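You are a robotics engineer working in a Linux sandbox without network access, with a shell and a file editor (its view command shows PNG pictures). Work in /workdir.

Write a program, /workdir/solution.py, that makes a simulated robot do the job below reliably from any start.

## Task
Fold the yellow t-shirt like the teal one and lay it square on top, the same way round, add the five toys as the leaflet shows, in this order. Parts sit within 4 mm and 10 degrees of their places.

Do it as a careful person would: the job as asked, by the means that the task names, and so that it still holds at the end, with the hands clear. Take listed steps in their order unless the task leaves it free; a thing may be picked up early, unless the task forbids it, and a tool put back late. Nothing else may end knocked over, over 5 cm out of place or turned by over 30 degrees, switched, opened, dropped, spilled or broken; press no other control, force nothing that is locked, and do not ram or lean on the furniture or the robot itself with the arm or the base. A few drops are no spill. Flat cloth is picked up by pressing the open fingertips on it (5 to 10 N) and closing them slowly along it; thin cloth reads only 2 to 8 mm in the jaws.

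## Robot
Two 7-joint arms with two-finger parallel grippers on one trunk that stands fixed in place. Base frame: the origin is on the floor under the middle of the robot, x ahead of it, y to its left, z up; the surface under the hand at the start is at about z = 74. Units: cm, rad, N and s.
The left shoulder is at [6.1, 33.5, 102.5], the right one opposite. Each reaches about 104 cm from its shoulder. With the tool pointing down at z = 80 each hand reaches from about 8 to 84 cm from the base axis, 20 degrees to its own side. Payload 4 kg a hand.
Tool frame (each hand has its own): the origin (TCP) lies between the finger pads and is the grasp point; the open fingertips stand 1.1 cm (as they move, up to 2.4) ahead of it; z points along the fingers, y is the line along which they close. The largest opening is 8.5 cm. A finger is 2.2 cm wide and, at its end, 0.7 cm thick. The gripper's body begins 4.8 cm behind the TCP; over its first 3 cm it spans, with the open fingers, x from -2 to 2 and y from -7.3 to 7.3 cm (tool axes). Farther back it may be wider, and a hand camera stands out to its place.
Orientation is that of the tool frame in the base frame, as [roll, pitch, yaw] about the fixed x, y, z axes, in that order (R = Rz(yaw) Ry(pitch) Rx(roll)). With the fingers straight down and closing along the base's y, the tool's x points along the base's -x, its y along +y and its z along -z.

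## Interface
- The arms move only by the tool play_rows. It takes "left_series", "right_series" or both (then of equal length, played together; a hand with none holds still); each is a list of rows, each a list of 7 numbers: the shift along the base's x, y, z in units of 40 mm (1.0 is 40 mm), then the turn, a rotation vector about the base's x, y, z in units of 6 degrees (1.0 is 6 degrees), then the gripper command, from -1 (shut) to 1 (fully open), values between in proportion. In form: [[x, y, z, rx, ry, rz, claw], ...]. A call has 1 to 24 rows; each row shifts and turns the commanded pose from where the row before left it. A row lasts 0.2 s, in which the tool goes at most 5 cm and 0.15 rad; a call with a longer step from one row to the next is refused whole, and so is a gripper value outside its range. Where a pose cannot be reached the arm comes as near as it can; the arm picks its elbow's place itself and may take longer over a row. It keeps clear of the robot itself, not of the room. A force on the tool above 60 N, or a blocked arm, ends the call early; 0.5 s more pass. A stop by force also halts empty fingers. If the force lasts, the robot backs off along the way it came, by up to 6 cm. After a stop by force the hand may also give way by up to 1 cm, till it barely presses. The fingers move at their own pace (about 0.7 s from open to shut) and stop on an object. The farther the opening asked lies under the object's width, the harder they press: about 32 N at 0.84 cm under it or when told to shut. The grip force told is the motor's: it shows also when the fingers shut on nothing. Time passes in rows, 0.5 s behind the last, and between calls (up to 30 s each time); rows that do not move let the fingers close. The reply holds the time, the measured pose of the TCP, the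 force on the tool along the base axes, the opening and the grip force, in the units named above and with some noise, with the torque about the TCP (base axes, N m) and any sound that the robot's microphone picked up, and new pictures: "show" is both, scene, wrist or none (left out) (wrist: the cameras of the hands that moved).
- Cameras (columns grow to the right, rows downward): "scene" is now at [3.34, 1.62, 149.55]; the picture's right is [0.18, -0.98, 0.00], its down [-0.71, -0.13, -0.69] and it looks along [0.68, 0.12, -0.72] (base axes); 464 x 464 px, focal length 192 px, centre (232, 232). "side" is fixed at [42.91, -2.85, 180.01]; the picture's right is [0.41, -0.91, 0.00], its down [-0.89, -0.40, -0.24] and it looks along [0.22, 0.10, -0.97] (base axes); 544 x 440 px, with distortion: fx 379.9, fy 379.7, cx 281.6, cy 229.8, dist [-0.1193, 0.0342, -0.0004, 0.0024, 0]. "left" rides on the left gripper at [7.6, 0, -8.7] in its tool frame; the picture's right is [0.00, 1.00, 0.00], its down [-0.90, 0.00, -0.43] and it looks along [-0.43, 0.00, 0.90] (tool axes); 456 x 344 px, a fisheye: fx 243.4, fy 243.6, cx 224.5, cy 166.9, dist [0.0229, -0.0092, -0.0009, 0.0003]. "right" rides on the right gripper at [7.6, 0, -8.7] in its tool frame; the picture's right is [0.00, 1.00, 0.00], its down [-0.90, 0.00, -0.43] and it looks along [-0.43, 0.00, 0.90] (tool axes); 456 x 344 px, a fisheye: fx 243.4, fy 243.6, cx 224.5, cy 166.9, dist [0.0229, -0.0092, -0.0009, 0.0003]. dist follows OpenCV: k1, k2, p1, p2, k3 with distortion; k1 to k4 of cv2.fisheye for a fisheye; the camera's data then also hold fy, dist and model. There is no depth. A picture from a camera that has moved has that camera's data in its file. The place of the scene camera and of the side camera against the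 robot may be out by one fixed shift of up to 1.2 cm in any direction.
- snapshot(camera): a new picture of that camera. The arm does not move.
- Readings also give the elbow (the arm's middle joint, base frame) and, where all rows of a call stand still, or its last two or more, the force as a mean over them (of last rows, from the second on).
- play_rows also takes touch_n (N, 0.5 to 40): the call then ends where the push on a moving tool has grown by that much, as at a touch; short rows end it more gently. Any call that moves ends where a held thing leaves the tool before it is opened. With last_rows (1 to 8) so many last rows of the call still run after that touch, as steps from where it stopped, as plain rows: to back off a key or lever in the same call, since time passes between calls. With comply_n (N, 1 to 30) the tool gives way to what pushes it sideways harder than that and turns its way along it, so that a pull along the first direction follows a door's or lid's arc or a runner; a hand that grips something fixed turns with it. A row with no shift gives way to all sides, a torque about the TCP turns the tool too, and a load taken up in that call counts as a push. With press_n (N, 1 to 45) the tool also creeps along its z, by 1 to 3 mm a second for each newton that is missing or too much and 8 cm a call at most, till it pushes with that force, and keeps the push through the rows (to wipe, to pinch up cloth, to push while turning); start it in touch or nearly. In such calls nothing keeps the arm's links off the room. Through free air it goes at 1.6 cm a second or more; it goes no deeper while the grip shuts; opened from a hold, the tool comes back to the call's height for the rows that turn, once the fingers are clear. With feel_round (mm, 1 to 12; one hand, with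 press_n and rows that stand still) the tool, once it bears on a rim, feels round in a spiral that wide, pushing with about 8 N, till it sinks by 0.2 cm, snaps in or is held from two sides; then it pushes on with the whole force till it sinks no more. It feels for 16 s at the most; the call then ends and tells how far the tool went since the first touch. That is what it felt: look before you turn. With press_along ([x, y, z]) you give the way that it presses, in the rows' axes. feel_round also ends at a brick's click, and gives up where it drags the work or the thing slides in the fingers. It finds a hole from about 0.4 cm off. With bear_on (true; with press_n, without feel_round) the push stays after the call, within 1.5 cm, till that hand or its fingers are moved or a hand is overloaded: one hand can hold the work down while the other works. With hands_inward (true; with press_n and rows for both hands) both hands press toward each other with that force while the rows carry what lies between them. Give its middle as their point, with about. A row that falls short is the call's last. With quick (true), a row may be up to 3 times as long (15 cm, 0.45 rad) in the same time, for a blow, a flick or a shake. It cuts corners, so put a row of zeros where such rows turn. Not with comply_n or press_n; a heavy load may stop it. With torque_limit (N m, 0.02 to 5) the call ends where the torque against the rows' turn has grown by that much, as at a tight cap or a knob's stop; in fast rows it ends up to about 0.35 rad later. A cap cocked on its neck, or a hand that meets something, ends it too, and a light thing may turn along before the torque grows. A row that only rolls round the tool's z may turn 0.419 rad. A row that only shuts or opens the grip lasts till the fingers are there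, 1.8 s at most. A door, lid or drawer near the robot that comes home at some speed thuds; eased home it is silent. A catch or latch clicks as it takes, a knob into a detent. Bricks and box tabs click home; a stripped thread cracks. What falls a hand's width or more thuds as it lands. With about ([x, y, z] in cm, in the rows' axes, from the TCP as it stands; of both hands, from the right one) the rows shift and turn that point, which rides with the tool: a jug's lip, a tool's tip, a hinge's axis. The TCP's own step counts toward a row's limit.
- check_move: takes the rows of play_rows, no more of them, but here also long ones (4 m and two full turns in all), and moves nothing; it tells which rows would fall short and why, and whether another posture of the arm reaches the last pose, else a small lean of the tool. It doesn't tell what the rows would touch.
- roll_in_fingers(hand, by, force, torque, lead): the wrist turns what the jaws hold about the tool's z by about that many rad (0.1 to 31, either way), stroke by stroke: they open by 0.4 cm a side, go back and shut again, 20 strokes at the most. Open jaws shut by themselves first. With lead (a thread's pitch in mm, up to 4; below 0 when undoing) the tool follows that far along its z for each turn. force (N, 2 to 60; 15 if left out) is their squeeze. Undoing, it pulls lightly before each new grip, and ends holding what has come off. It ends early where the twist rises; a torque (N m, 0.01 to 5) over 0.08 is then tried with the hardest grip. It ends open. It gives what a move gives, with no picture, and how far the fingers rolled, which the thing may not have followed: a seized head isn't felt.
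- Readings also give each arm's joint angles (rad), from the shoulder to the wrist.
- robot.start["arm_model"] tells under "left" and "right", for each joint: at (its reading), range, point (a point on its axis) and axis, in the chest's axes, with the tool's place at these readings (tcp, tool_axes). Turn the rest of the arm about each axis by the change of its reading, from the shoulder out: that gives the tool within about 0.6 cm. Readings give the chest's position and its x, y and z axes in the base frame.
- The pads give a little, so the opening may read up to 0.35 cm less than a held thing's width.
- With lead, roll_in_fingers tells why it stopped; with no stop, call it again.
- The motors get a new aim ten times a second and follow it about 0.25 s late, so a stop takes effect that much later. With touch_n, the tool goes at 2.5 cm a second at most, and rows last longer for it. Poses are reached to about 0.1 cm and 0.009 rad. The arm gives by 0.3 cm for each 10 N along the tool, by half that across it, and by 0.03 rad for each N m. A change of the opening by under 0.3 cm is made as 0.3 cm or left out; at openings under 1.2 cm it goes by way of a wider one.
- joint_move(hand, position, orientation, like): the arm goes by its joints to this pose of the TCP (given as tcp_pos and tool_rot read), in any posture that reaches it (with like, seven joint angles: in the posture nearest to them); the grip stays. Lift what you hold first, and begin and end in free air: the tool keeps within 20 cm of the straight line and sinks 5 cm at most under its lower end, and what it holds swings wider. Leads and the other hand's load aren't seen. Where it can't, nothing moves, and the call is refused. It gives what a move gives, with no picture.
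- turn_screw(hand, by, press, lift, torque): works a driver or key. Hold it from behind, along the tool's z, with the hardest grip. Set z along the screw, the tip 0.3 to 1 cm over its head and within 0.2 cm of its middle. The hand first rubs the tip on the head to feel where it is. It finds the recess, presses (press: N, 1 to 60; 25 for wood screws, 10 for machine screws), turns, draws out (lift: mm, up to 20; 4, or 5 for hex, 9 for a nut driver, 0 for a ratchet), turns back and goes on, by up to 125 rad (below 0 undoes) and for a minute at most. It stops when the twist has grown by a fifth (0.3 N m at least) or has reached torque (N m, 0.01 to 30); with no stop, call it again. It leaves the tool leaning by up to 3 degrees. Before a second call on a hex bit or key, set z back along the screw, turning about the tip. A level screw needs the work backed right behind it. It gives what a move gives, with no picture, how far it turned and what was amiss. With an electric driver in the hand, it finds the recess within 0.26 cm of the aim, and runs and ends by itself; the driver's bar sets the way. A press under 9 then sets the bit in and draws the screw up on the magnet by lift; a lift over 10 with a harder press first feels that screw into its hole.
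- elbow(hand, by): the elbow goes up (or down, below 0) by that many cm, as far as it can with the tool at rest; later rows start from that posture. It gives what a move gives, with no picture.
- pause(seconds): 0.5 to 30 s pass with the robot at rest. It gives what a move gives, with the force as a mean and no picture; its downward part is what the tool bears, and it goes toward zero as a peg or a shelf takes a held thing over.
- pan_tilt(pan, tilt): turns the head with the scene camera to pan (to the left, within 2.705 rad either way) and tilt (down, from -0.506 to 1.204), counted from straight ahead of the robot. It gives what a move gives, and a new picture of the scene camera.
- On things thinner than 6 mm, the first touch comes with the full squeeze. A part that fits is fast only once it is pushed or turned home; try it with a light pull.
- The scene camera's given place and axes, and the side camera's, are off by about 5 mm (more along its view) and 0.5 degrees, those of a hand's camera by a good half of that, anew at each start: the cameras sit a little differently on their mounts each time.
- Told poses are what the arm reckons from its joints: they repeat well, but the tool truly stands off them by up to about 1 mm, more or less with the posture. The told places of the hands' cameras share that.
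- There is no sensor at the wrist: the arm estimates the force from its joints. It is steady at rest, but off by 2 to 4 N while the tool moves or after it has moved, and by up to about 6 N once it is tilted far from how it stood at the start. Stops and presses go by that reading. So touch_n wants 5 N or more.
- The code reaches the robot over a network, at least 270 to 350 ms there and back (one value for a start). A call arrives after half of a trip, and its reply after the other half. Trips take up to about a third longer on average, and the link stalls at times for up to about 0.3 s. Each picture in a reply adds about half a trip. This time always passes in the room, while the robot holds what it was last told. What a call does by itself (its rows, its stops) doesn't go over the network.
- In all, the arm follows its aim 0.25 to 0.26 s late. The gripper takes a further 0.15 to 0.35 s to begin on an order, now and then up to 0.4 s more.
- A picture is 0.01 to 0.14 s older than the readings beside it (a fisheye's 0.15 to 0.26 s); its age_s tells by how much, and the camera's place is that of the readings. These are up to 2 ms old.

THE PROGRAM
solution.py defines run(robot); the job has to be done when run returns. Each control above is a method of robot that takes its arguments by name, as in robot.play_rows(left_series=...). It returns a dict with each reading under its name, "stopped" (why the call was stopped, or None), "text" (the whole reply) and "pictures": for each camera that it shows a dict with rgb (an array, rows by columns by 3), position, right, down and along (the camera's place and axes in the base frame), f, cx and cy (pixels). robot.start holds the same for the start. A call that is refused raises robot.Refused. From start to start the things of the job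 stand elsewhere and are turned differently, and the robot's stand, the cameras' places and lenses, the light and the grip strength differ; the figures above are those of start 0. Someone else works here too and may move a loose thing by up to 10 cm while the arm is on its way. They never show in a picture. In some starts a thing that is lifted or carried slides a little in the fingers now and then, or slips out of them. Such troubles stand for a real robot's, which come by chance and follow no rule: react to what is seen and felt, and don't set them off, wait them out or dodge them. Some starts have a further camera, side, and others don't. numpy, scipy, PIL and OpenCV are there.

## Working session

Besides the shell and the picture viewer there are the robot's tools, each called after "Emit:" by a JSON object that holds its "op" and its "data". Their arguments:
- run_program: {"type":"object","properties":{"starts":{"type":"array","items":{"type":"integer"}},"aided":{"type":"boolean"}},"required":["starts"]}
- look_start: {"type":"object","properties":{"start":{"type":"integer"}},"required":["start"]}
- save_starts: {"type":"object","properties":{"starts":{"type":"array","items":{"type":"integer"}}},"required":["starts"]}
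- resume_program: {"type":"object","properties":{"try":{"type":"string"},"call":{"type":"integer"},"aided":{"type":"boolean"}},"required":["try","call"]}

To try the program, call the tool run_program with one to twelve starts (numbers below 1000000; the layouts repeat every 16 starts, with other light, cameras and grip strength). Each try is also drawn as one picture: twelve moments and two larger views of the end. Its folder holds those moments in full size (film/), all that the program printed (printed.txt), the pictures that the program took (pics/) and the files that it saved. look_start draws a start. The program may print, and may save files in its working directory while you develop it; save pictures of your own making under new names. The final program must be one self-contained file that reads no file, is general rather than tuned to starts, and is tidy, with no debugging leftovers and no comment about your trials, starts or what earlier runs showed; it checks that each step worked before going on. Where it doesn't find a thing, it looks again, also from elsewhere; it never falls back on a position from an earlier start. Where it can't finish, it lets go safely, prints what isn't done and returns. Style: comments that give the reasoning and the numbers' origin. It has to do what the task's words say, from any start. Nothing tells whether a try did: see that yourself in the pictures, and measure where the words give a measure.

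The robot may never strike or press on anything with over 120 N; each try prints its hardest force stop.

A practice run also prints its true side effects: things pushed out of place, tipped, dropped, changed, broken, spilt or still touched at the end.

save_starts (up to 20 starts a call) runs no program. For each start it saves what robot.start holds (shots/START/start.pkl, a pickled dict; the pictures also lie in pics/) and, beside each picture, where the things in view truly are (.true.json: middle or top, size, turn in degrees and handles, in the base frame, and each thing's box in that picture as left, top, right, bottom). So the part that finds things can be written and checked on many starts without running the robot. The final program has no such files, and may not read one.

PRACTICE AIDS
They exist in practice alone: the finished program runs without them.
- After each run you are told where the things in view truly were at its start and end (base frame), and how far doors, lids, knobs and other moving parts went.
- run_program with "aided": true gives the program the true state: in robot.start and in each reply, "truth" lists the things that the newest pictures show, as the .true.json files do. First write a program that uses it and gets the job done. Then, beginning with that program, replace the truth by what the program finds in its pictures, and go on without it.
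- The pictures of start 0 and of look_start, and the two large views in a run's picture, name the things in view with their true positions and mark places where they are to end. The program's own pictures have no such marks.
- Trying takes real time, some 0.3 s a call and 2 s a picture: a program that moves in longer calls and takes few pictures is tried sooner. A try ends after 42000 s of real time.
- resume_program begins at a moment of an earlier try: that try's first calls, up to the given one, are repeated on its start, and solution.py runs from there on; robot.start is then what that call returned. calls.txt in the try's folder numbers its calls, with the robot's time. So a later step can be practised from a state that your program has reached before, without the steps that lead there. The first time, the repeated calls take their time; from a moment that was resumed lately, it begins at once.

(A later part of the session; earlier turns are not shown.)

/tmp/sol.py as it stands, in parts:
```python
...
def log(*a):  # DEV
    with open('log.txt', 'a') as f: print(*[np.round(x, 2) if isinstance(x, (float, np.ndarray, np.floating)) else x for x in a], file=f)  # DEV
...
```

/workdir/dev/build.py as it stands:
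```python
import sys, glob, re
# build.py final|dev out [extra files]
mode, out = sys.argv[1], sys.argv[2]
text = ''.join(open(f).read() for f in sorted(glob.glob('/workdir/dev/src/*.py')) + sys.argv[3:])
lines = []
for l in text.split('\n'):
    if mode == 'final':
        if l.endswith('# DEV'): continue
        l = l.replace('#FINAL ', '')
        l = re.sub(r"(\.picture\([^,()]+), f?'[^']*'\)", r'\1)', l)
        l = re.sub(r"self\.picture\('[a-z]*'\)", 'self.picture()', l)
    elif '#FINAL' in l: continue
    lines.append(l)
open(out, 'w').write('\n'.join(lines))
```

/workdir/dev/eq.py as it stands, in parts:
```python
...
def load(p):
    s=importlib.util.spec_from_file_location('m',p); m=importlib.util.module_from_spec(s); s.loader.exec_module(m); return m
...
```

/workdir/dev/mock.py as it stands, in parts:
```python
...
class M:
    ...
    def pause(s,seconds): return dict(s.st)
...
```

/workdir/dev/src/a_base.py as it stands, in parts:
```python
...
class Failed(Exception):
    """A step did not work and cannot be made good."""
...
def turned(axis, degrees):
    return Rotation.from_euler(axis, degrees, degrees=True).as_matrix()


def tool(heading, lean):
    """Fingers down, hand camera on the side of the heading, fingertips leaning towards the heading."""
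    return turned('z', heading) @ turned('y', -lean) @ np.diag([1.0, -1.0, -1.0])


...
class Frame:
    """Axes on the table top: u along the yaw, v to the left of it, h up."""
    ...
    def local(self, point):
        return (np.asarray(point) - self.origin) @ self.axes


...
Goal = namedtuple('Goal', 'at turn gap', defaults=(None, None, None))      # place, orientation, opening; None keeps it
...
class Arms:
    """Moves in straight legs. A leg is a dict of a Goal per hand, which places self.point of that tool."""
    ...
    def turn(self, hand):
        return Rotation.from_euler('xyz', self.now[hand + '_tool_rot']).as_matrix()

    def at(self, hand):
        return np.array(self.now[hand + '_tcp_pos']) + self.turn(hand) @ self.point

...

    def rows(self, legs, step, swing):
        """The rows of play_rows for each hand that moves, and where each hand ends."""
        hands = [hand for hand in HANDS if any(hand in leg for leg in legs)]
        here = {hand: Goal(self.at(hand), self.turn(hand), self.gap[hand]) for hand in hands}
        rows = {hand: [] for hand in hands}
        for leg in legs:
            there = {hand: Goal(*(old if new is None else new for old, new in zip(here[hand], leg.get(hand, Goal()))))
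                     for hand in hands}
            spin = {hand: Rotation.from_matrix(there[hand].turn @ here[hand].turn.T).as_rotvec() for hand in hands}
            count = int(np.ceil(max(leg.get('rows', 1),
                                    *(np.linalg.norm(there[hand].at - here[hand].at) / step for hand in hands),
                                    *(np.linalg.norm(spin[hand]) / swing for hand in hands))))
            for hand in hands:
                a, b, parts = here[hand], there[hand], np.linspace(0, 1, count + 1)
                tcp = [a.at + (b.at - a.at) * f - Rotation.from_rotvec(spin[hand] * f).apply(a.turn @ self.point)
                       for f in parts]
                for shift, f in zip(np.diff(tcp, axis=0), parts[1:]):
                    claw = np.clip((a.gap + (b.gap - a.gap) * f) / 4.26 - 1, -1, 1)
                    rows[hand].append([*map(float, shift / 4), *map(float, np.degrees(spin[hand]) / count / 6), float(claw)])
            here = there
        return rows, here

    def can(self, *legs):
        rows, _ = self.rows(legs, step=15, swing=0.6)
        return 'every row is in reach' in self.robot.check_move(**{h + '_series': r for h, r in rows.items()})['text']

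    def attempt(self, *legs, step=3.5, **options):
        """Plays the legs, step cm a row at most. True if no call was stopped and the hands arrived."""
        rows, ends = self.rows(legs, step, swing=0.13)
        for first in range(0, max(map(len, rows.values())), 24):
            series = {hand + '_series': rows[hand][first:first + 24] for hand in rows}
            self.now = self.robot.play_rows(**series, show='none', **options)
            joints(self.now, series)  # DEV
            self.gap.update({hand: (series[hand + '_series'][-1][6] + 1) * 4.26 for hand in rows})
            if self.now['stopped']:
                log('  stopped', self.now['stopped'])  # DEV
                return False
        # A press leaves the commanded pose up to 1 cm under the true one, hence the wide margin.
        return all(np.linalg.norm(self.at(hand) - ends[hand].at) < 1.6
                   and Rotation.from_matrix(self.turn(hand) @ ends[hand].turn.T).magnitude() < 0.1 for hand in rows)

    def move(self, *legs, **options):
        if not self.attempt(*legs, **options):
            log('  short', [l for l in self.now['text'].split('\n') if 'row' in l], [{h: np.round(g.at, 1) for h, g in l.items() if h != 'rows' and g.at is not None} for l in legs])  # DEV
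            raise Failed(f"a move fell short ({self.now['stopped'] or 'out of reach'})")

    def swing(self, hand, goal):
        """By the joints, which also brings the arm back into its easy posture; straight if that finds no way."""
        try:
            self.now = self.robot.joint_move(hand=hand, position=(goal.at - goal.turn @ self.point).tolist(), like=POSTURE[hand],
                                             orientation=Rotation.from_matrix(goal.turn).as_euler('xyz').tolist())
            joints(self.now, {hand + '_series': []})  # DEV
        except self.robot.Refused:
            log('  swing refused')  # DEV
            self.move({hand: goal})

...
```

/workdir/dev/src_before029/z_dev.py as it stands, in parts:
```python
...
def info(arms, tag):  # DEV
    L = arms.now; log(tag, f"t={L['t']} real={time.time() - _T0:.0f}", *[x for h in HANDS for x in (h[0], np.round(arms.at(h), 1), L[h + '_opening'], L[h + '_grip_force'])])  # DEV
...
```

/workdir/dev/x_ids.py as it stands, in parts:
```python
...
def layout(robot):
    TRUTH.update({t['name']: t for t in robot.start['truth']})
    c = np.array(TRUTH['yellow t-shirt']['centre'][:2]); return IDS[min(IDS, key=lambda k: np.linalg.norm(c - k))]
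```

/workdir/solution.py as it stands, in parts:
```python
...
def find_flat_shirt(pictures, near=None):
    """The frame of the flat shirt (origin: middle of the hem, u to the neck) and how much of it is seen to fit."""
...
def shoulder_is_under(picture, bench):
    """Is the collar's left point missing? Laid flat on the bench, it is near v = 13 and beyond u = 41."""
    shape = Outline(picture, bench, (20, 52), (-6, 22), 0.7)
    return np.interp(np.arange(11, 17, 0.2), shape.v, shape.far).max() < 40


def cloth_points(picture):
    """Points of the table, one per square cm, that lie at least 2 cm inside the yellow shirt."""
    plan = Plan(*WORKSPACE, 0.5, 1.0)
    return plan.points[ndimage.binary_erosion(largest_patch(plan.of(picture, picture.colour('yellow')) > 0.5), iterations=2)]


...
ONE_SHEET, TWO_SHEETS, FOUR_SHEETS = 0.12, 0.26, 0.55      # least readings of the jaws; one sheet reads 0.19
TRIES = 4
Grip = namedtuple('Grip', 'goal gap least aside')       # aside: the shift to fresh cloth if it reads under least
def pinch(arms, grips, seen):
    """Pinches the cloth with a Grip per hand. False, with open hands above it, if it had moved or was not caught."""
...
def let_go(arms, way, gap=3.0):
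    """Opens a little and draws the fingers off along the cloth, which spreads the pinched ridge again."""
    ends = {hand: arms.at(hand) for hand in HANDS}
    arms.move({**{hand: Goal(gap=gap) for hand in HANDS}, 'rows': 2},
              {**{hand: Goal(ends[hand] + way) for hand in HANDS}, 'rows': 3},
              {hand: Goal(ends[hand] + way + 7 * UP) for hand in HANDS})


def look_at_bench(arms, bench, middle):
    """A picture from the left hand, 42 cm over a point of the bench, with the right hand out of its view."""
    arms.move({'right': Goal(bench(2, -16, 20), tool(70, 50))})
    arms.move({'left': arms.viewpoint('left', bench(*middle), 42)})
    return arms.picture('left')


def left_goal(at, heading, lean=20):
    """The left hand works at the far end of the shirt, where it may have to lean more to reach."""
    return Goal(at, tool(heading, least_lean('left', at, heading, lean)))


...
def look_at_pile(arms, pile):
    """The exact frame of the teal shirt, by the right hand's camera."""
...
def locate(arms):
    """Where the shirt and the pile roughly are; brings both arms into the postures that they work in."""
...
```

View /workdir/view/r1.png

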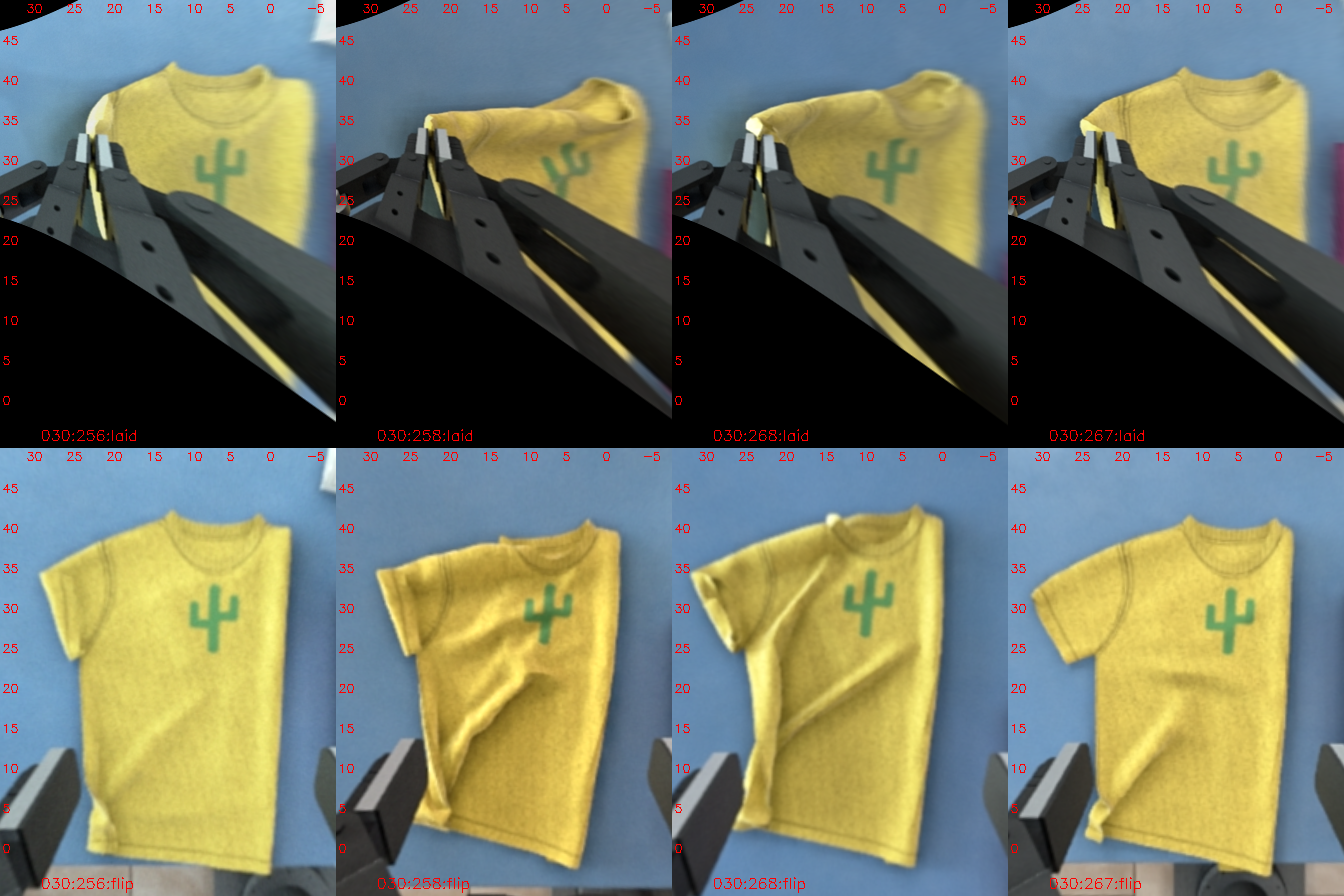

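```bash
cd /workdir; cp -r dev/src dev/src_030; python3 - <<'EOF'
p='dev/src/a_base.py'; s=open(p).read()
def sub(a,b):
    global s; assert s.count(a)==1,a; s=s.replace(a,b)
sub('''    def rows(self, legs, step, swing):''','''    def rows(self, legs, step=15.0, swing=0.6):''')
sub('''        rows, _ = self.rows(legs, step=15, swing=0.6)
''','''        rows, _ = self.rows(legs)
''')
sub('''    def attempt(self, *legs, step=3.5, **options):''','''    def shortfall(self, goals):
        """How far the hands are from their goals; 0.06 rad count as 1 cm."""
        return max(max(np.linalg.norm(self.at(hand) - goal.at),
                       Rotation.from_matrix(self.turn(hand) @ goal.turn.T).magnitude() / 0.06) for hand, goal in goals.items())

    def attempt(self, *legs, step=3.5, **options):''')
sub('''        # A press leaves the commanded pose up to 1 cm under the true one, hence the wide margin.
        return all(np.linalg.norm(self.at(hand) - ends[hand].at) < 1.6
                   and Rotation.from_matrix(self.turn(hand) @ ends[hand].turn.T).magnitude() < 0.1 for hand in rows)
''','''        return self.shortfall(ends) < 1.6       # a press leaves the commanded pose up to 1 cm under the true one
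''')
a=s.index('    def move(self'); b=s.index('    def swing(self')
s=s[:a]+'''    def move(self, *legs, **options):
        """A move that has to get there. With a joint at its end, the arm may need a second call to find its way."""
        _, ends = self.rows(legs)
        if not self.attempt(*legs, **options) and not self.now['stopped']:
            log('  short', float(self.shortfall(ends)), [l for l in self.now['text'].split('\\n') if 'row' in l], {h: np.round(g.at, 1) for h, g in ends.items()})  # DEV
            self.attempt(ends, **options)
            log('  then', float(self.shortfall(ends)))  # DEV
        if self.now['stopped'] or self.shortfall(ends) > 4:     # what a smaller miss does shows in the step's own check
            raise Failed(f"a move fell short ({self.now['stopped'] or 'out of reach'})")

'''+s[b:]
open(p,'w').write(s)
EOF
cat > dev/x_32.py <<'EOF'
def flip(arms, shirt, bench):
    for _ in range(TRIES):
        picture = look_at_bench(arms, bench, bench.local(shirt(21, 0))[:2])
        shirt, fit = find_flat_shirt([picture], shirt)
        log('flat', shirt.origin, shirt.yaw, fit)
        grips = {'left': Grip(left_goal(shirt(33, -22.3), shirt.yaw), 4.0, ONE_SHEET, shirt.axes @ [-1.5, 0.5, 0]),
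                 'right': Grip(Goal(shirt(3.3, -15.3), tool(shirt.yaw + 90, 50)), 4.5, ONE_SHEET, shirt.axes @ [0.3, 0.8, 0])}
        if pinch(arms, grips, cloth_points(picture)):
            break
    sleeve, hem = arms.at('left'), arms.at('right')
    sleeve_u, hem_u = shirt.local(sleeve)[0] - 0.7, shirt.local(hem)[0] + 0.5
    def both(hem_vh, sleeve_vh, lean, heading):
        return {'left': left_goal(bench(sleeve_u, *sleeve_vh), bench.yaw, lean),
                'right': Goal(bench(hem_u, *hem_vh), tool(bench.yaw + heading, 55))}
    def snap(tag):
        arms.picture('left', tag)
        if 'side' in arms.robot.start['pictures']: arms.picture('side', tag)
    apex = both((-9.8, 22.7), (-9.8, 29.7), 40, 80)
    arms.move({'left': Goal(sleeve + [0, -3, 8]), 'right': Goal(hem + [0, -2, 4])}, apex, step=2.5); snap('a0')
    end = both((20.3, 1.5), (26.8, 5), 20, 75)
    rolled = turned('x', -40) @ left_goal(end['left'].at + [0, 20, -8], 0, 25).turn
    end['left'] = end['left']._replace(turn=rolled)
    arms.move(both((0.6, 20.7), (0.6, 27.7), 40, 80), step=2.5); snap('a1')
    arms.move(both((9, 12.85), (9.45, 19.35), 35, 77.5), step=2.5); snap('a2')
    arms.move(both((17.3, 5), (18.3, 11), 30, 75), step=2.5); snap('a3')
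    arms.move(end, step=2.5); snap('a4')
    shoulder_is_under(arms.picture('left', 'laid'), bench)
    arms.move(both((17.3, 5), (18.3, 11), 30, 75), both((0.6, 20.7), (0.6, 27.7), 40, 80), apex, step=2.5); snap('b0')
    arms.move(both((0.6, 20.7), (-1.5, 26), 40, 80), step=2.5); snap('b1')
    arms.move(both((9, 12.85), (6.5, 18.5), 35, 77.5), step=2.5); snap('b2')
    arms.move(both((17.3, 5), (16.5, 10.3), 30, 75), step=2.5); snap('b3')
    arms.move(end, step=2.5); snap('b4')
    shoulder_is_under(arms.picture('left', 'laid'), bench)
    let_go(arms, bench.axes @ [0, 2.5, 0.5])
    look_at_bench(arms, bench, (19, 10))
def run(robot):
    arms = Arms(robot)
    shirt, pile = locate(arms); pile = look_at_pile(arms, pile)
    bench = Frame((max(pile.origin[0] - 17, 46.5), pile.origin[1] + 21.5)); log('bench', bench.origin)
    flip(arms, shirt, bench); info(arms, 'end')
EOF
python3 dev/build.py dev solution.py dev/x_32.py; python3 -c "import solution"
```

```text
(no output)
```

Emit:
{"op": "run_program", "data": {"starts": [114,227,235,258,268,256,267,260]}}

```text
start 114: the program ran to its end; ended at 97 s after 53 calls; force stops 0; side effects: none; picture: runs/032_start114/film.png
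truly, at the start (base frame, cm): yellow t-shirt middle [70.1, 43.5, 74.2], its own corners (two of the hem, then the upper outer ends) [[45.9, 28.3, 74.2], [48.0, 61.5, 74.2], [83.1, 68.0, 74.3], [80.0, 17.6, 74.3]], the middle of its top edge [90.3, 42.2, 74.2], 100% lying open; bubble bottle middle [67.3, -29.6, 78.6], turned 159.0 degrees; kaleidoscope middle [72.1, -36.3, 79.2], turned 60.0 degrees; dough tub middle [47.2, -28.9, 77.3], turned 53.0 degrees; sidewalk chalk middle [64.6, -41.2, 78.5], turned 164.0 degrees; bead tube middle [45.0, -38.3, 77.9], turned -122.0 degrees; folded teal t-shirt middle [59.9, -2.3, 75.4], turned -90.0 degrees; gift tray middle [60.0, -5.5, 75.8], turned -90.0 degrees
truly, at the end (base frame, cm): yellow t-shirt middle [68.3, 30.5, 74.5], its own corners (two of the hem, then the upper outer ends) [[48.3, 38.8, 75.9], [44.5, 26.4, 74.2], [79.5, 34.5, 74.1], [81.0, 44.3, 75.5]], the middle of its top edge [87.8, 26.3, 74.2], 70% lying open; bubble bottle middle [67.3, -29.6, 78.6], turned 159.0 degrees; kaleidoscope middle [72.1, -36.3, 79.2], turned 60.0 degrees; dough tub middle [47.2, -28.9, 77.3], turned 53.0 degrees; sidewalk chalk middle [64.6, -41.2, 78.5], turned 164.0 degrees; bead tube middle [45.0, -38.3, 77.9], turned -122.0 degrees; folded teal t-shirt middle [59.9, -2.3, 75.4], turned -90.0 degrees; gift tray middle [60.0, -5.5, 75.8], turned -90.0 degrees

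start 227: the program ran to its end; ended at 92 s after 53 calls; force stops 0; side effects: none; picture: runs/032_start227/film.png
truly, at the start (base frame, cm): yellow t-shirt middle [67.3, 39.9, 74.2], its own corners (two of the hem, then the upper outer ends) [[45.5, 21.4, 74.2], [42.9, 54.6, 74.2], [76.8, 65.9, 74.3], [80.7, 15.6, 74.3]], the middle of its top edge [87.5, 41.4, 74.2], 100% lying open; bubble bottle middle [60.3, -37.1, 78.6], turned 83.0 degrees; kaleidoscope middle [53.8, -25.4, 79.2], turned -126.0 degrees; dough tub middle [47.9, -36.4, 77.3], turned -126.0 degrees; sidewalk chalk middle [60.3, -25.9, 78.5], turned -13.0 degrees; bead tube middle [43.6, -27.6, 77.9], turned -107.0 degrees; folded teal t-shirt middle [54.9, -2.3, 75.4], turned -90.0 degrees; gift tray middle [55.0, -5.5, 75.8], turned -90.0 degrees
truly, at the end (base frame, cm): yellow t-shirt middle [67.7, 31.1, 74.6], its own corners (two of the hem, then the upper outer ends) [[48.7, 38.5, 75.4], [43.6, 26.0, 74.2], [78.1, 35.7, 74.1], [80.1, 45.9, 76.1]], the middle of its top edge [84.3, 27.1, 74.2], 66% lying open; bubble bottle middle [60.3, -37.1, 78.6], turned 83.0 degrees; kaleidoscope middle [53.8, -25.4, 79.2], turned -126.0 degrees; dough tub middle [47.9, -36.4, 77.3], turned -126.0 degrees; sidewalk chalk middle [60.3, -25.9, 78.5], turned -13.0 degrees; bead tube middle [43.6, -27.6, 77.9], turned -107.0 degrees; folded teal t-shirt middle [54.9, -2.3, 75.4], turned -90.0 degrees; gift tray middle [55.0, -5.5, 75.8], turned -90.0 degrees

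start 235: the program ran to its end; ended at 94 s after 53 calls; force stops 0; side effects: none; picture: runs/032_start235/film.png
truly, at the start (base frame, cm): yellow t-shirt middle [75.4, 28.4, 74.2], its own corners (two of the hem, then the upper outer ends) [[51.4, 13.0, 74.2], [53.1, 46.2, 74.2], [88.2, 53.0, 74.3], [85.6, 2.6, 74.3]], the middle of its top edge [95.7, 27.3, 74.2], 100% lying open; bubble bottle middle [51.1, -45.7, 78.6], turned -57.0 degrees; kaleidoscope middle [71.0, -46.6, 79.2], turned 56.0 degrees; dough tub middle [60.4, -43.6, 77.3], turned -53.0 degrees; sidewalk chalk middle [50.8, -52.1, 78.5], turned -1.0 degrees; bead tube middle [67.7, -55.6, 77.9], turned 83.0 degrees; gift tray middle [65.0, -20.5, 75.8], turned -90.0 degrees; folded teal t-shirt middle [64.9, -17.3, 75.4], turned -90.0 degrees
truly, at the end (base frame, cm): yellow t-shirt middle [69.3, 15.2, 74.5], its own corners (two of the hem, then the upper outer ends) [[48.4, 28.8, 74.8], [45.7, 11.3, 74.2], [80.8, 18.7, 74.1], [82.4, 28.6, 75.7]], the middle of its top edge [87.7, 11.4, 74.2], 70% lying open; bubble bottle middle [51.1, -45.7, 78.6], turned -57.0 degrees; kaleidoscope middle [71.0, -46.6, 79.2], turned 56.0 degrees; dough tub middle [60.4, -43.6, 77.3], turned -53.0 degrees; sidewalk chalk middle [50.8, -52.1, 78.5], turned -1.0 degrees; bead tube middle [67.7, -55.6, 77.9], turned 83.0 degrees; folded teal t-shirt middle [64.9, -17.3, 75.4], turned -90.0 degrees; gift tray middle [65.0, -20.5, 75.8], turned -90.0 degrees

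start 258: the program ran to its end; ended at 94 s after 53 calls; force stops 0; side effects: none; picture: runs/032_start258/film.png
truly, at the start (base frame, cm): yellow t-shirt middle [70.1, 43.5, 74.2], its own corners (two of the hem, then the upper outer ends) [[45.9, 28.3, 74.2], [48.0, 61.5, 74.2], [83.1, 68.0, 74.3], [80.0, 17.6, 74.3]], the middle of its top edge [90.3, 42.2, 74.2], 100% lying open; bubble bottle middle [67.3, -29.6, 78.6], turned 159.0 degrees; kaleidoscope middle [72.1, -36.3, 79.2], turned 60.0 degrees; dough tub middle [47.2, -28.9, 77.3], turned 53.0 degrees; sidewalk chalk middle [64.6, -41.2, 78.5], turned 164.0 degrees; bead tube middle [45.0, -38.3, 77.9], turned -122.0 degrees; folded teal t-shirt middle [59.9, -2.3, 75.4], turned -90.0 degrees; gift tray middle [60.0, -5.5, 75.8], turned -90.0 degrees
truly, at the end (base frame, cm): yellow t-shirt middle [67.5, 30.0, 74.5], its own corners (two of the hem, then the upper outer ends) [[47.1, 41.9, 75.7], [43.9, 26.5, 74.2], [78.5, 34.8, 74.1], [80.8, 45.0, 75.6]], the middle of its top edge [87.2, 26.0, 74.2], 68% lying open; bubble bottle middle [67.3, -29.6, 78.6], turned 159.0 degrees; kaleidoscope middle [72.1, -36.3, 79.2], turned 60.0 degrees; dough tub middle [47.2, -28.9, 77.3], turned 53.0 degrees; sidewalk chalk middle [64.6, -41.2, 78.5], turned 164.0 degrees; bead tube middle [45.0, -38.3, 77.9], turned -122.0 degrees; folded teal t-shirt middle [59.9, -2.3, 75.4], turned -90.0 degrees; gift tray middle [60.0, -5.5, 75.8], turned -90.0 degrees

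start 268: the program ran to its end; ended at 98 s after 53 calls; force stops 0; side effects: none; picture: runs/032_start268/film.png
truly, at the start (base frame, cm): yellow t-shirt middle [56.4, 43.8, 74.2], its own corners (two of the hem, then the upper outer ends) [[32.2, 28.7, 74.2], [34.4, 61.9, 74.2], [69.5, 68.2, 74.3], [66.2, 17.9, 74.3]], the middle of its top edge [76.6, 42.4, 74.2], 100% lying open; bubble bottle middle [36.9, -30.4, 78.6], turned 52.0 degrees; kaleidoscope middle [43.7, -30.7, 79.2], turned -13.0 degrees; dough tub middle [63.3, -26.4, 77.3], turned -156.0 degrees; sidewalk chalk middle [59.1, -33.3, 78.5], turned 97.0 degrees; bead tube middle [53.4, -26.1, 77.9], turned -117.0 degrees; folded teal t-shirt middle [49.9, -2.3, 75.4], turned -90.0 degrees; gift tray middle [50.0, -5.5, 75.8], turned -90.0 degrees; gift tray leaflet middle [83.8, -14.6, 87.3], turned -102.0 degrees
truly, at the end (base frame, cm): yellow t-shirt middle [68.3, 30.4, 74.6], its own corners (two of the hem, then the upper outer ends) [[48.2, 38.8, 75.7], [44.6, 25.2, 74.2], [79.1, 34.9, 74.1], [81.2, 45.5, 76.0]], the middle of its top edge [84.7, 27.2, 74.2], 65% lying open; bubble bottle middle [36.9, -30.4, 78.6], turned 52.0 degrees; kaleidoscope middle [43.7, -30.7, 79.2], turned -13.0 degrees; dough tub middle [63.3, -26.4, 77.3], turned -156.0 degrees; sidewalk chalk middle [59.1, -33.3, 78.5], turned 97.0 degrees; bead tube middle [53.4, -26.1, 77.9], turned -117.0 degrees; folded teal t-shirt middle [49.9, -2.3, 75.4], turned -90.0 degrees; gift tray middle [50.0, -5.5, 75.8], turned -90.0 degrees; gift tray leaflet middle [83.8, -14.6, 87.3], turned -102.0 degrees

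start 256: the program ran to its end; ended at 92 s after 53 calls; force stops 0; side effects: none; picture: runs/032_start256/film.png
truly, at the start (base frame, cm): yellow t-shirt middle [77.9, 41.2, 74.2], its own corners (two of the hem, then the upper outer ends) [[54.2, 25.4, 74.2], [55.4, 58.7, 74.2], [90.2, 66.0, 74.3], [88.5, 15.6, 74.3]], the middle of its top edge [98.1, 40.5, 74.2], 100% lying open; bubble bottle middle [62.8, -26.8, 78.6], turned 46.0 degrees; kaleidoscope middle [76.6, -32.7, 79.2], turned 96.0 degrees; dough tub middle [51.0, -34.8, 77.3], turned 103.0 degrees; sidewalk chalk middle [72.3, -27.2, 78.5], turned -17.0 degrees; bead tube middle [64.9, -35.9, 77.9], turned -39.0 degrees; folded teal t-shirt middle [64.9, -2.3, 75.4], turned -90.0 degrees; gift tray middle [65.0, -5.5, 75.8], turned -90.0 degrees
truly, at the end (base frame, cm): yellow t-shirt middle [69.8, 29.8, 74.6], its own corners (two of the hem, then the upper outer ends) [[48.5, 39.8, 74.8], [47.1, 27.4, 74.2], [82.1, 35.2, 74.1], [82.4, 44.6, 75.6]], the middle of its top edge [84.9, 27.1, 74.6], 64% lying open; bubble bottle middle [62.8, -26.8, 78.6], turned 46.0 degrees; kaleidoscope middle [76.6, -32.7, 79.2], turned 96.0 degrees; dough tub middle [51.0, -34.8, 77.3], turned 103.0 degrees; sidewalk chalk middle [72.3, -27.2, 78.5], turned -17.0 degrees; bead tube middle [64.9, -35.9, 77.9], turned -39.0 degrees; folded teal t-shirt middle [64.9, -2.3, 75.4], turned -90.0 degrees; gift tray middle [65.0, -5.5, 75.8], turned -90.0 degrees

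start 267: the program ran to its end; ended at 95 s after 53 calls; force stops 0; side effects: none; picture: runs/032_start267/film.png
truly, at the start (base frame, cm): yellow t-shirt middle [75.4, 28.4, 74.2], its own corners (two of the hem, then the upper outer ends) [[51.4, 13.0, 74.2], [53.1, 46.2, 74.2], [88.2, 53.0, 74.3], [85.6, 2.6, 74.3]], the middle of its top edge [95.7, 27.3, 74.2], 100% lying open; bubble bottle middle [51.1, -45.7, 78.6], turned -57.0 degrees; kaleidoscope middle [71.0, -46.6, 79.2], turned 56.0 degrees; dough tub middle [60.4, -43.6, 77.3], turned -53.0 degrees; sidewalk chalk middle [50.8, -52.1, 78.5], turned -1.0 degrees; bead tube middle [67.7, -55.6, 77.9], turned 83.0 degrees; folded teal t-shirt middle [64.9, -17.3, 75.4], turned -90.0 degrees; gift tray middle [65.0, -20.5, 75.8], turned -90.0 degrees
truly, at the end (base frame, cm): yellow t-shirt middle [69.6, 15.1, 74.5], its own corners (two of the hem, then the upper outer ends) [[49.5, 23.9, 75.4], [46.0, 12.4, 74.2], [81.1, 19.2, 74.1], [82.3, 30.2, 76.2]], the middle of its top edge [88.8, 10.9, 74.2], 69% lying open; bubble bottle middle [51.1, -45.7, 78.6], turned -57.0 degrees; kaleidoscope middle [71.0, -46.6, 79.2], turned 56.0 degrees; dough tub middle [60.4, -43.6, 77.3], turned -53.0 degrees; sidewalk chalk middle [50.8, -52.1, 78.5], turned -1.0 degrees; bead tube middle [67.7, -55.6, 77.9], turned 83.0 degrees; folded teal t-shirt middle [64.9, -17.3, 75.4], turned -90.0 degrees; gift tray middle [65.0, -20.5, 75.8], turned -90.0 degrees

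start 260: the program ran to its end; ended at 91 s after 53 calls; force stops 0; side effects: none; picture: runs/032_start260/film.png
truly, at the start (base frame, cm): yellow t-shirt middle [65.6, 42.5, 74.2], its own corners (two of the hem, then the upper outer ends) [[42.8, 25.4, 74.2], [42.1, 58.6, 74.2], [76.5, 68.0, 74.3], [77.7, 17.6, 74.3]], the middle of its top edge [85.9, 43.0, 74.2], 100% lying open; bubble bottle middle [55.7, -39.6, 78.6], turned -25.0 degrees; kaleidoscope middle [64.1, -25.6, 79.2], turned 54.0 degrees; dough tub middle [46.0, -35.2, 77.3], turned 38.0 degrees; sidewalk chalk middle [70.8, -31.2, 78.5], turned 23.0 degrees; bead tube middle [55.1, -27.9, 77.9], turned 155.0 degrees; folded teal t-shirt middle [54.9, -2.3, 75.4], turned -90.0 degrees; gift tray middle [55.0, -5.5, 75.8], turned -90.0 degrees
truly, at the end (base frame, cm): yellow t-shirt middle [67.3, 30.8, 74.5], its own corners (two of the hem, then the upper outer ends) [[46.4, 40.7, 75.6], [43.7, 25.8, 74.2], [78.4, 34.9, 74.1], [79.6, 45.4, 75.7]], the middle of its top edge [87.0, 27.1, 74.2], 70% lying open; bubble bottle middle [55.7, -39.6, 78.6], turned -25.0 degrees; kaleidoscope middle [64.1, -25.6, 79.2], turned 54.0 degrees; dough tub middle [46.0, -35.2, 77.3], turned 38.0 degrees; sidewalk chalk middle [70.8, -31.2, 78.5], turned 23.0 degrees; bead tube middle [55.1, -27.9, 77.9], turned 155.0 degrees; folded teal t-shirt middle [54.9, -2.3, 75.4], turned -90.0 degrees; gift tray middle [55.0, -5.5, 75.8], turned -90.0 degrees
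```

```bash
cd /workdir; for d in runs/032_*; do echo $d $(grep "left point" $d/log.txt | tr -d '\n') $(grep -c short $d/log.txt) $(ls $d/*a0_side.pkl 2>/dev/null); done; cat dev/pk.py; grep -h -A1 short runs/032_*/log.txt | cut -c1-300
```

```text
runs/032_start114 left point 42.2 left point 42.2 0 runs/032_start114/s006_a0_side.pkl
runs/032_start227 left point 39.0 left point 36.6 0 runs/032_start227/s006_a0_side.pkl
runs/032_start235 left point 42.0 left point 39.6 0 runs/032_start235/s006_a0_side.pkl
runs/032_start256 left point 37.6 left point 38.0 0 runs/032_start256/s006_a0_side.pkl
runs/032_start258 left point 42.2 left point 42.0 0 runs/032_start258/s006_a0_side.pkl
runs/032_start260 left point 42.0 left point 41.6 0 runs/032_start260/s006_a0_side.pkl
runs/032_start267 left point 38.6 left point 42.0 0 runs/032_start267/s006_a0_side.pkl
runs/032_start268 left point 42.8 left point 37.4 0 runs/032_start268/s006_a0_side.pkl
import pickle,glob,cv2,numpy as np,sys
ims=[]; cols=int(sys.argv[1])
for f in [f for p in sys.argv[2:] for f in sorted(glob.glob(p))]:
    im=pickle.load(open(f,'rb'))['pic']['rgb'][:,:,::-1].copy()
    if 'scene' in f: im=cv2.resize(im[90:280,60:312],(456,344),interpolation=cv2.INTER_CUBIC)
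    cv2.putText(im,f.split('start')[-1],(4,18),0,0.6,(0,0,255),2); ims.append(im)
while len(ims)%cols: ims.append(ims[0]*0)
cv2.imwrite('/workdir/view/r1.png',np.vstack([np.hstack(ims[i:i+cols]) for i in range(0,len(ims),cols)]))
```

```bash
cd /workdir; python3 - <<'EOF'
import pickle,glob,cv2,numpy as np
rows=[]
for n in (114,256,267,227):
    ims=[]
    for f in sorted(glob.glob(f'runs/032_start{n}/s*_a[0-4]_left.pkl')):
        im=pickle.load(open(f,'rb'))['pic']['rgb'][:,:,::-1].copy()[:300,40:400]
        cv2.putText(im,f.split('start')[-1][:14],(4,18),0,0.6,(0,0,255),2); ims.append(im)
    rows.append(np.hstack(ims))
cv2.imwrite('view/r1.png',np.vstack(rows))
EOF
```

```text
(no output)
```

View /workdir/view/r1.png

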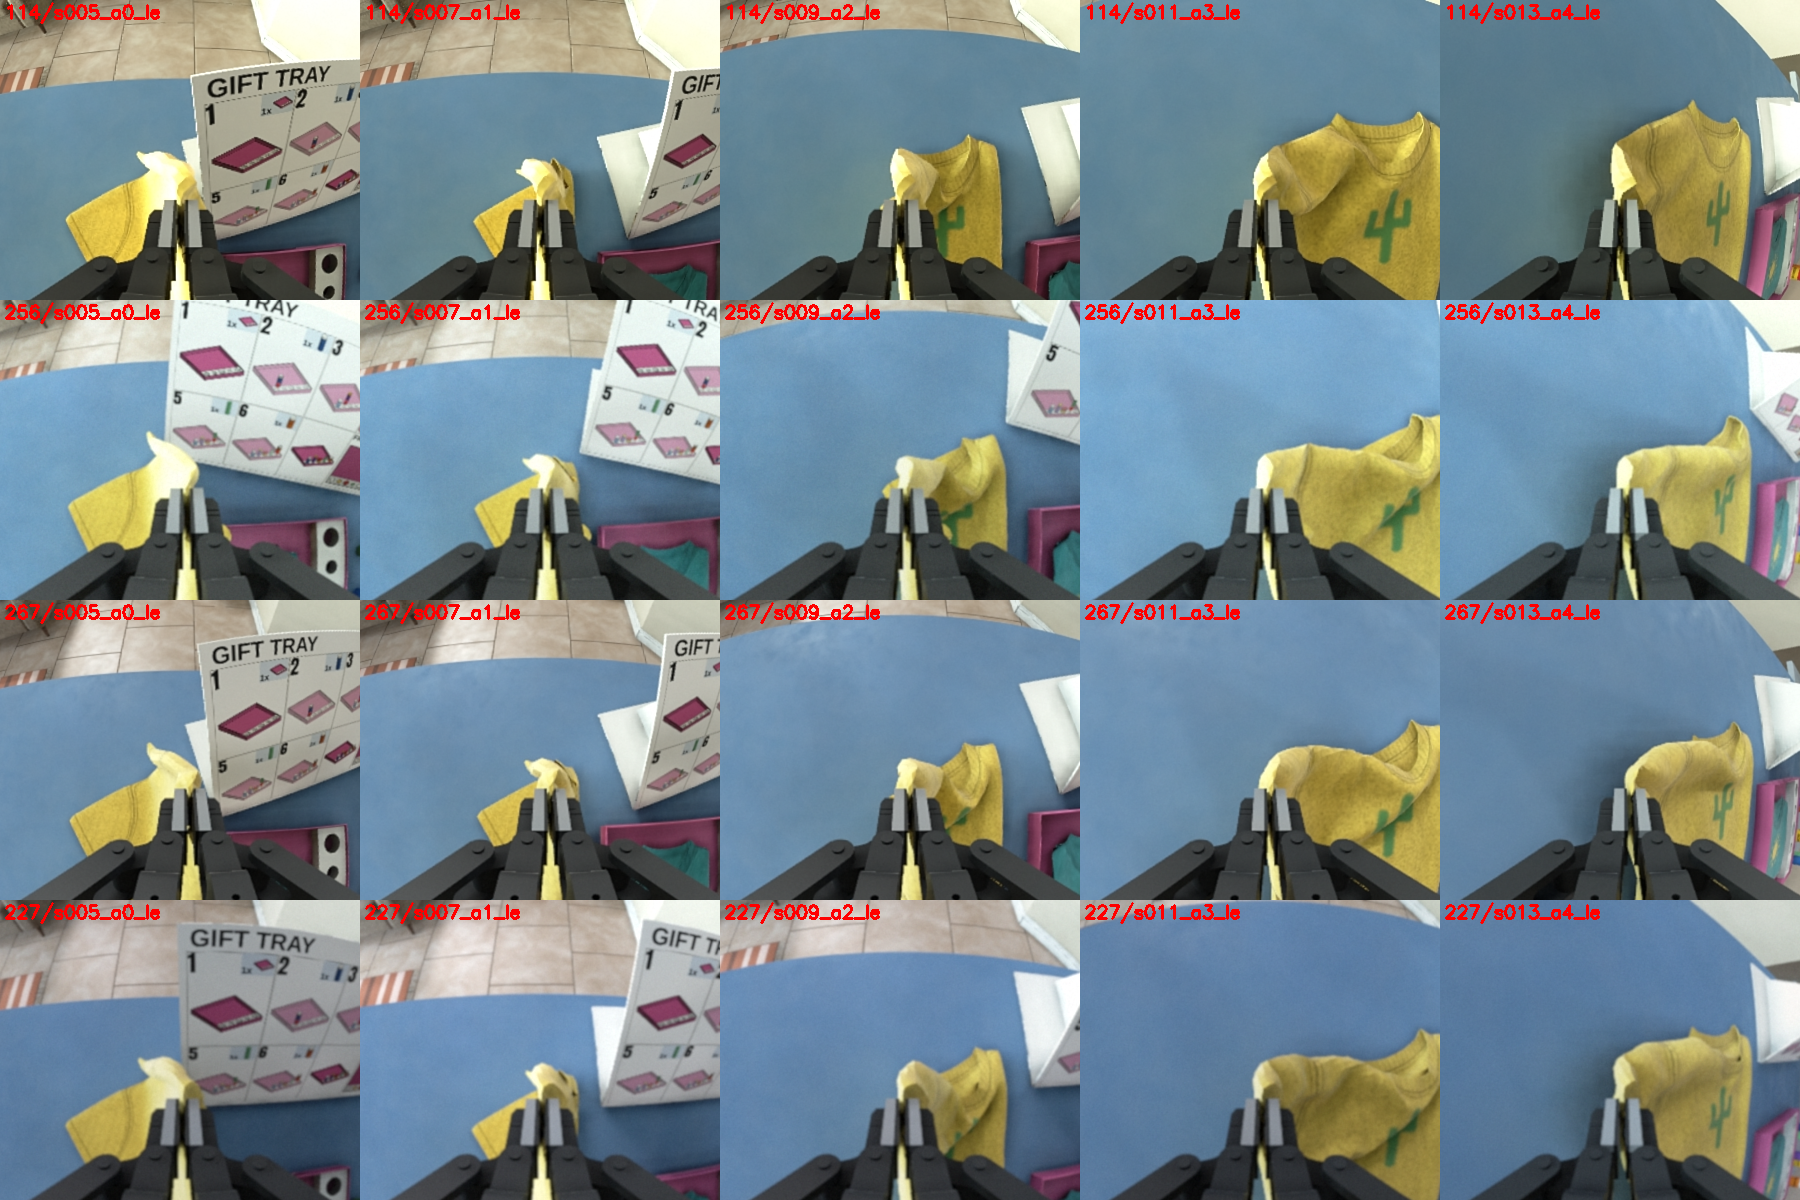

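```bash
cd /workdir; grep -h "^end" runs/032_*/log.txt | cut -c1-40; python3 /tmp/fl2.py 2>&1 | tail -1; cat > dev/x_33.py <<'EOF'
def flip(arms, shirt, bench, k):
    for _ in range(TRIES):
        picture = look_at_bench(arms, bench, bench.local(shirt(21, 0))[:2])
        shirt, fit = find_flat_shirt([picture], shirt)
        log('flat', shirt.origin, shirt.yaw, fit)
        grips = {'left': Grip(left_goal(shirt(33, -22.3), shirt.yaw), 4.0, ONE_SHEET, shirt.axes @ [-1.5, 0.5, 0]),
                 'right': Grip(Goal(shirt(3.3, -15.3), tool(shirt.yaw + 90, 50)), 4.5, ONE_SHEET, shirt.axes @ [0.3, 0.8, 0])}
        if pinch(arms, grips, cloth_points(picture)):
            break
    sleeve, hem = arms.at('left'), arms.at('right')
    sleeve_u, hem_u = shirt.local(sleeve)[0] - 0.7, shirt.local(hem)[0]
    def both(hem_vh, sleeve_vh, lean, heading, du=0, yaw=0):
        return {'left': left_goal(bench(sleeve_u + du, *sleeve_vh), bench.yaw + yaw, lean),
                'right': Goal(bench(hem_u, *hem_vh), tool(bench.yaw + heading, 55))}
    apex = both((-9.8, 22.7), (-9.8, 29.7), 40, 80)
    end = both((20.3, 1.5), (26.8, 5), 20, 75)
    end['left'] = end['left']._replace(turn=turned('x', -40) @ left_goal(end['left'].at + [0, 20, -8], 0, 25).turn)
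    way = both((0.6, 20.7), (0.6, 27.7), 40, 80), both((17.3, 5), (18.3, 11), 30, 75)
    def fast():
        arms.move(*way, end, step=4.2); log('FAST'); shoulder_is_under(arms.picture('left', 'fast'), bench)
    def back():
        arms.move(*way[::-1], apex, step=3.5)
    def slow(name):
        du, yaw, dv, dh = {'path': (0, 0, 1.5, 2.5), 'line': (2.2, 0, 0, 0), 'yaw': (0, -35, 0, 0)}[name]
        arms.move(both((0.6, 20.7), (0.6, 27.7 + dh / 3), 40, 80, du, yaw), step=2.5); arms.robot.pause(seconds=0.5)
        arms.move(both((9, 12.85), (9.45 + dv, 19.35 + dh), 35, 77.5, du, yaw), step=2.5); arms.picture('left', name + '2')
        arms.move(both((17.3, 5), (18.3 + dv, 11 + dh), 30, 75, du / 2, yaw / 2), end, step=2.5)
        log('SLOW', name); shoulder_is_under(arms.picture('left', name), bench)
    arms.move({'left': Goal(sleeve + [0, -3, 8]), 'right': Goal(hem + [0, -2, 4])}, apex, step=2.5)
    names = ['path', 'line', 'yaw']
    fast()
    for i in range(2):
        back(); slow(names[(k + i) % 3]); back(); fast()
    let_go(arms, bench.axes @ [0, 2.5, 0.5])
    look_at_bench(arms, bench, (19, 10))
def run(robot):
    arms = Arms(robot); k = layout(robot)
    shirt, pile = locate(arms); pile = look_at_pile(arms, pile)
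    bench = Frame((max(pile.origin[0] - 17, 46.5), pile.origin[1] + 21.5)); log('bench', bench.origin)
    flip(arms, shirt, bench, k); info(arms, 'end')
EOF
cat dev/x_ids.py | cut -c1-200; python3 dev/build.py dev solution.py dev/x_ids.py dev/x_33.py; python3 -c "import solution"
```

```text
end t=96.7 real=1734 l [ 62.7  29.  102.
end t=91.0 real=1537 l [ 62.7  29.8 102.
end t=93.8 real=1724 l [ 63.9  13.9 102.
end t=91.4 real=1590 l [ 63.7  28.8 102.
end t=93.6 real=1670 l [ 62.7  28.5 102.
end t=90.9 real=1764 l [ 62.7  29.5 102.
end t=94.8 real=1690 l [ 63.9  14.2 102.
end t=97.5 real=1727 l [ 62.7  29.3 102.
ValueError: need at least one array to concatenate
IDS = {(77.9, 41.2): 0, (68.3, 42.2): 1, (70.1, 43.5): 2, (67.3, 39.9): 3, (65.6, 42.5): 4, (72.8, 36.1): 5, (72.9, 40.0): 6, (67.6, 33.2): 7, (66.7, 29.1): 8, (73.8, 36.0): 9, (65.6, 34.9): 10, (75.4
def layout(robot):
    TRUTH.update({t['name']: t for t in robot.start['truth']})
    c = np.array(TRUTH['yellow t-shirt']['centre'][:2]); return IDS[min(IDS, key=lambda k: np.linalg.norm(c - k))]
```

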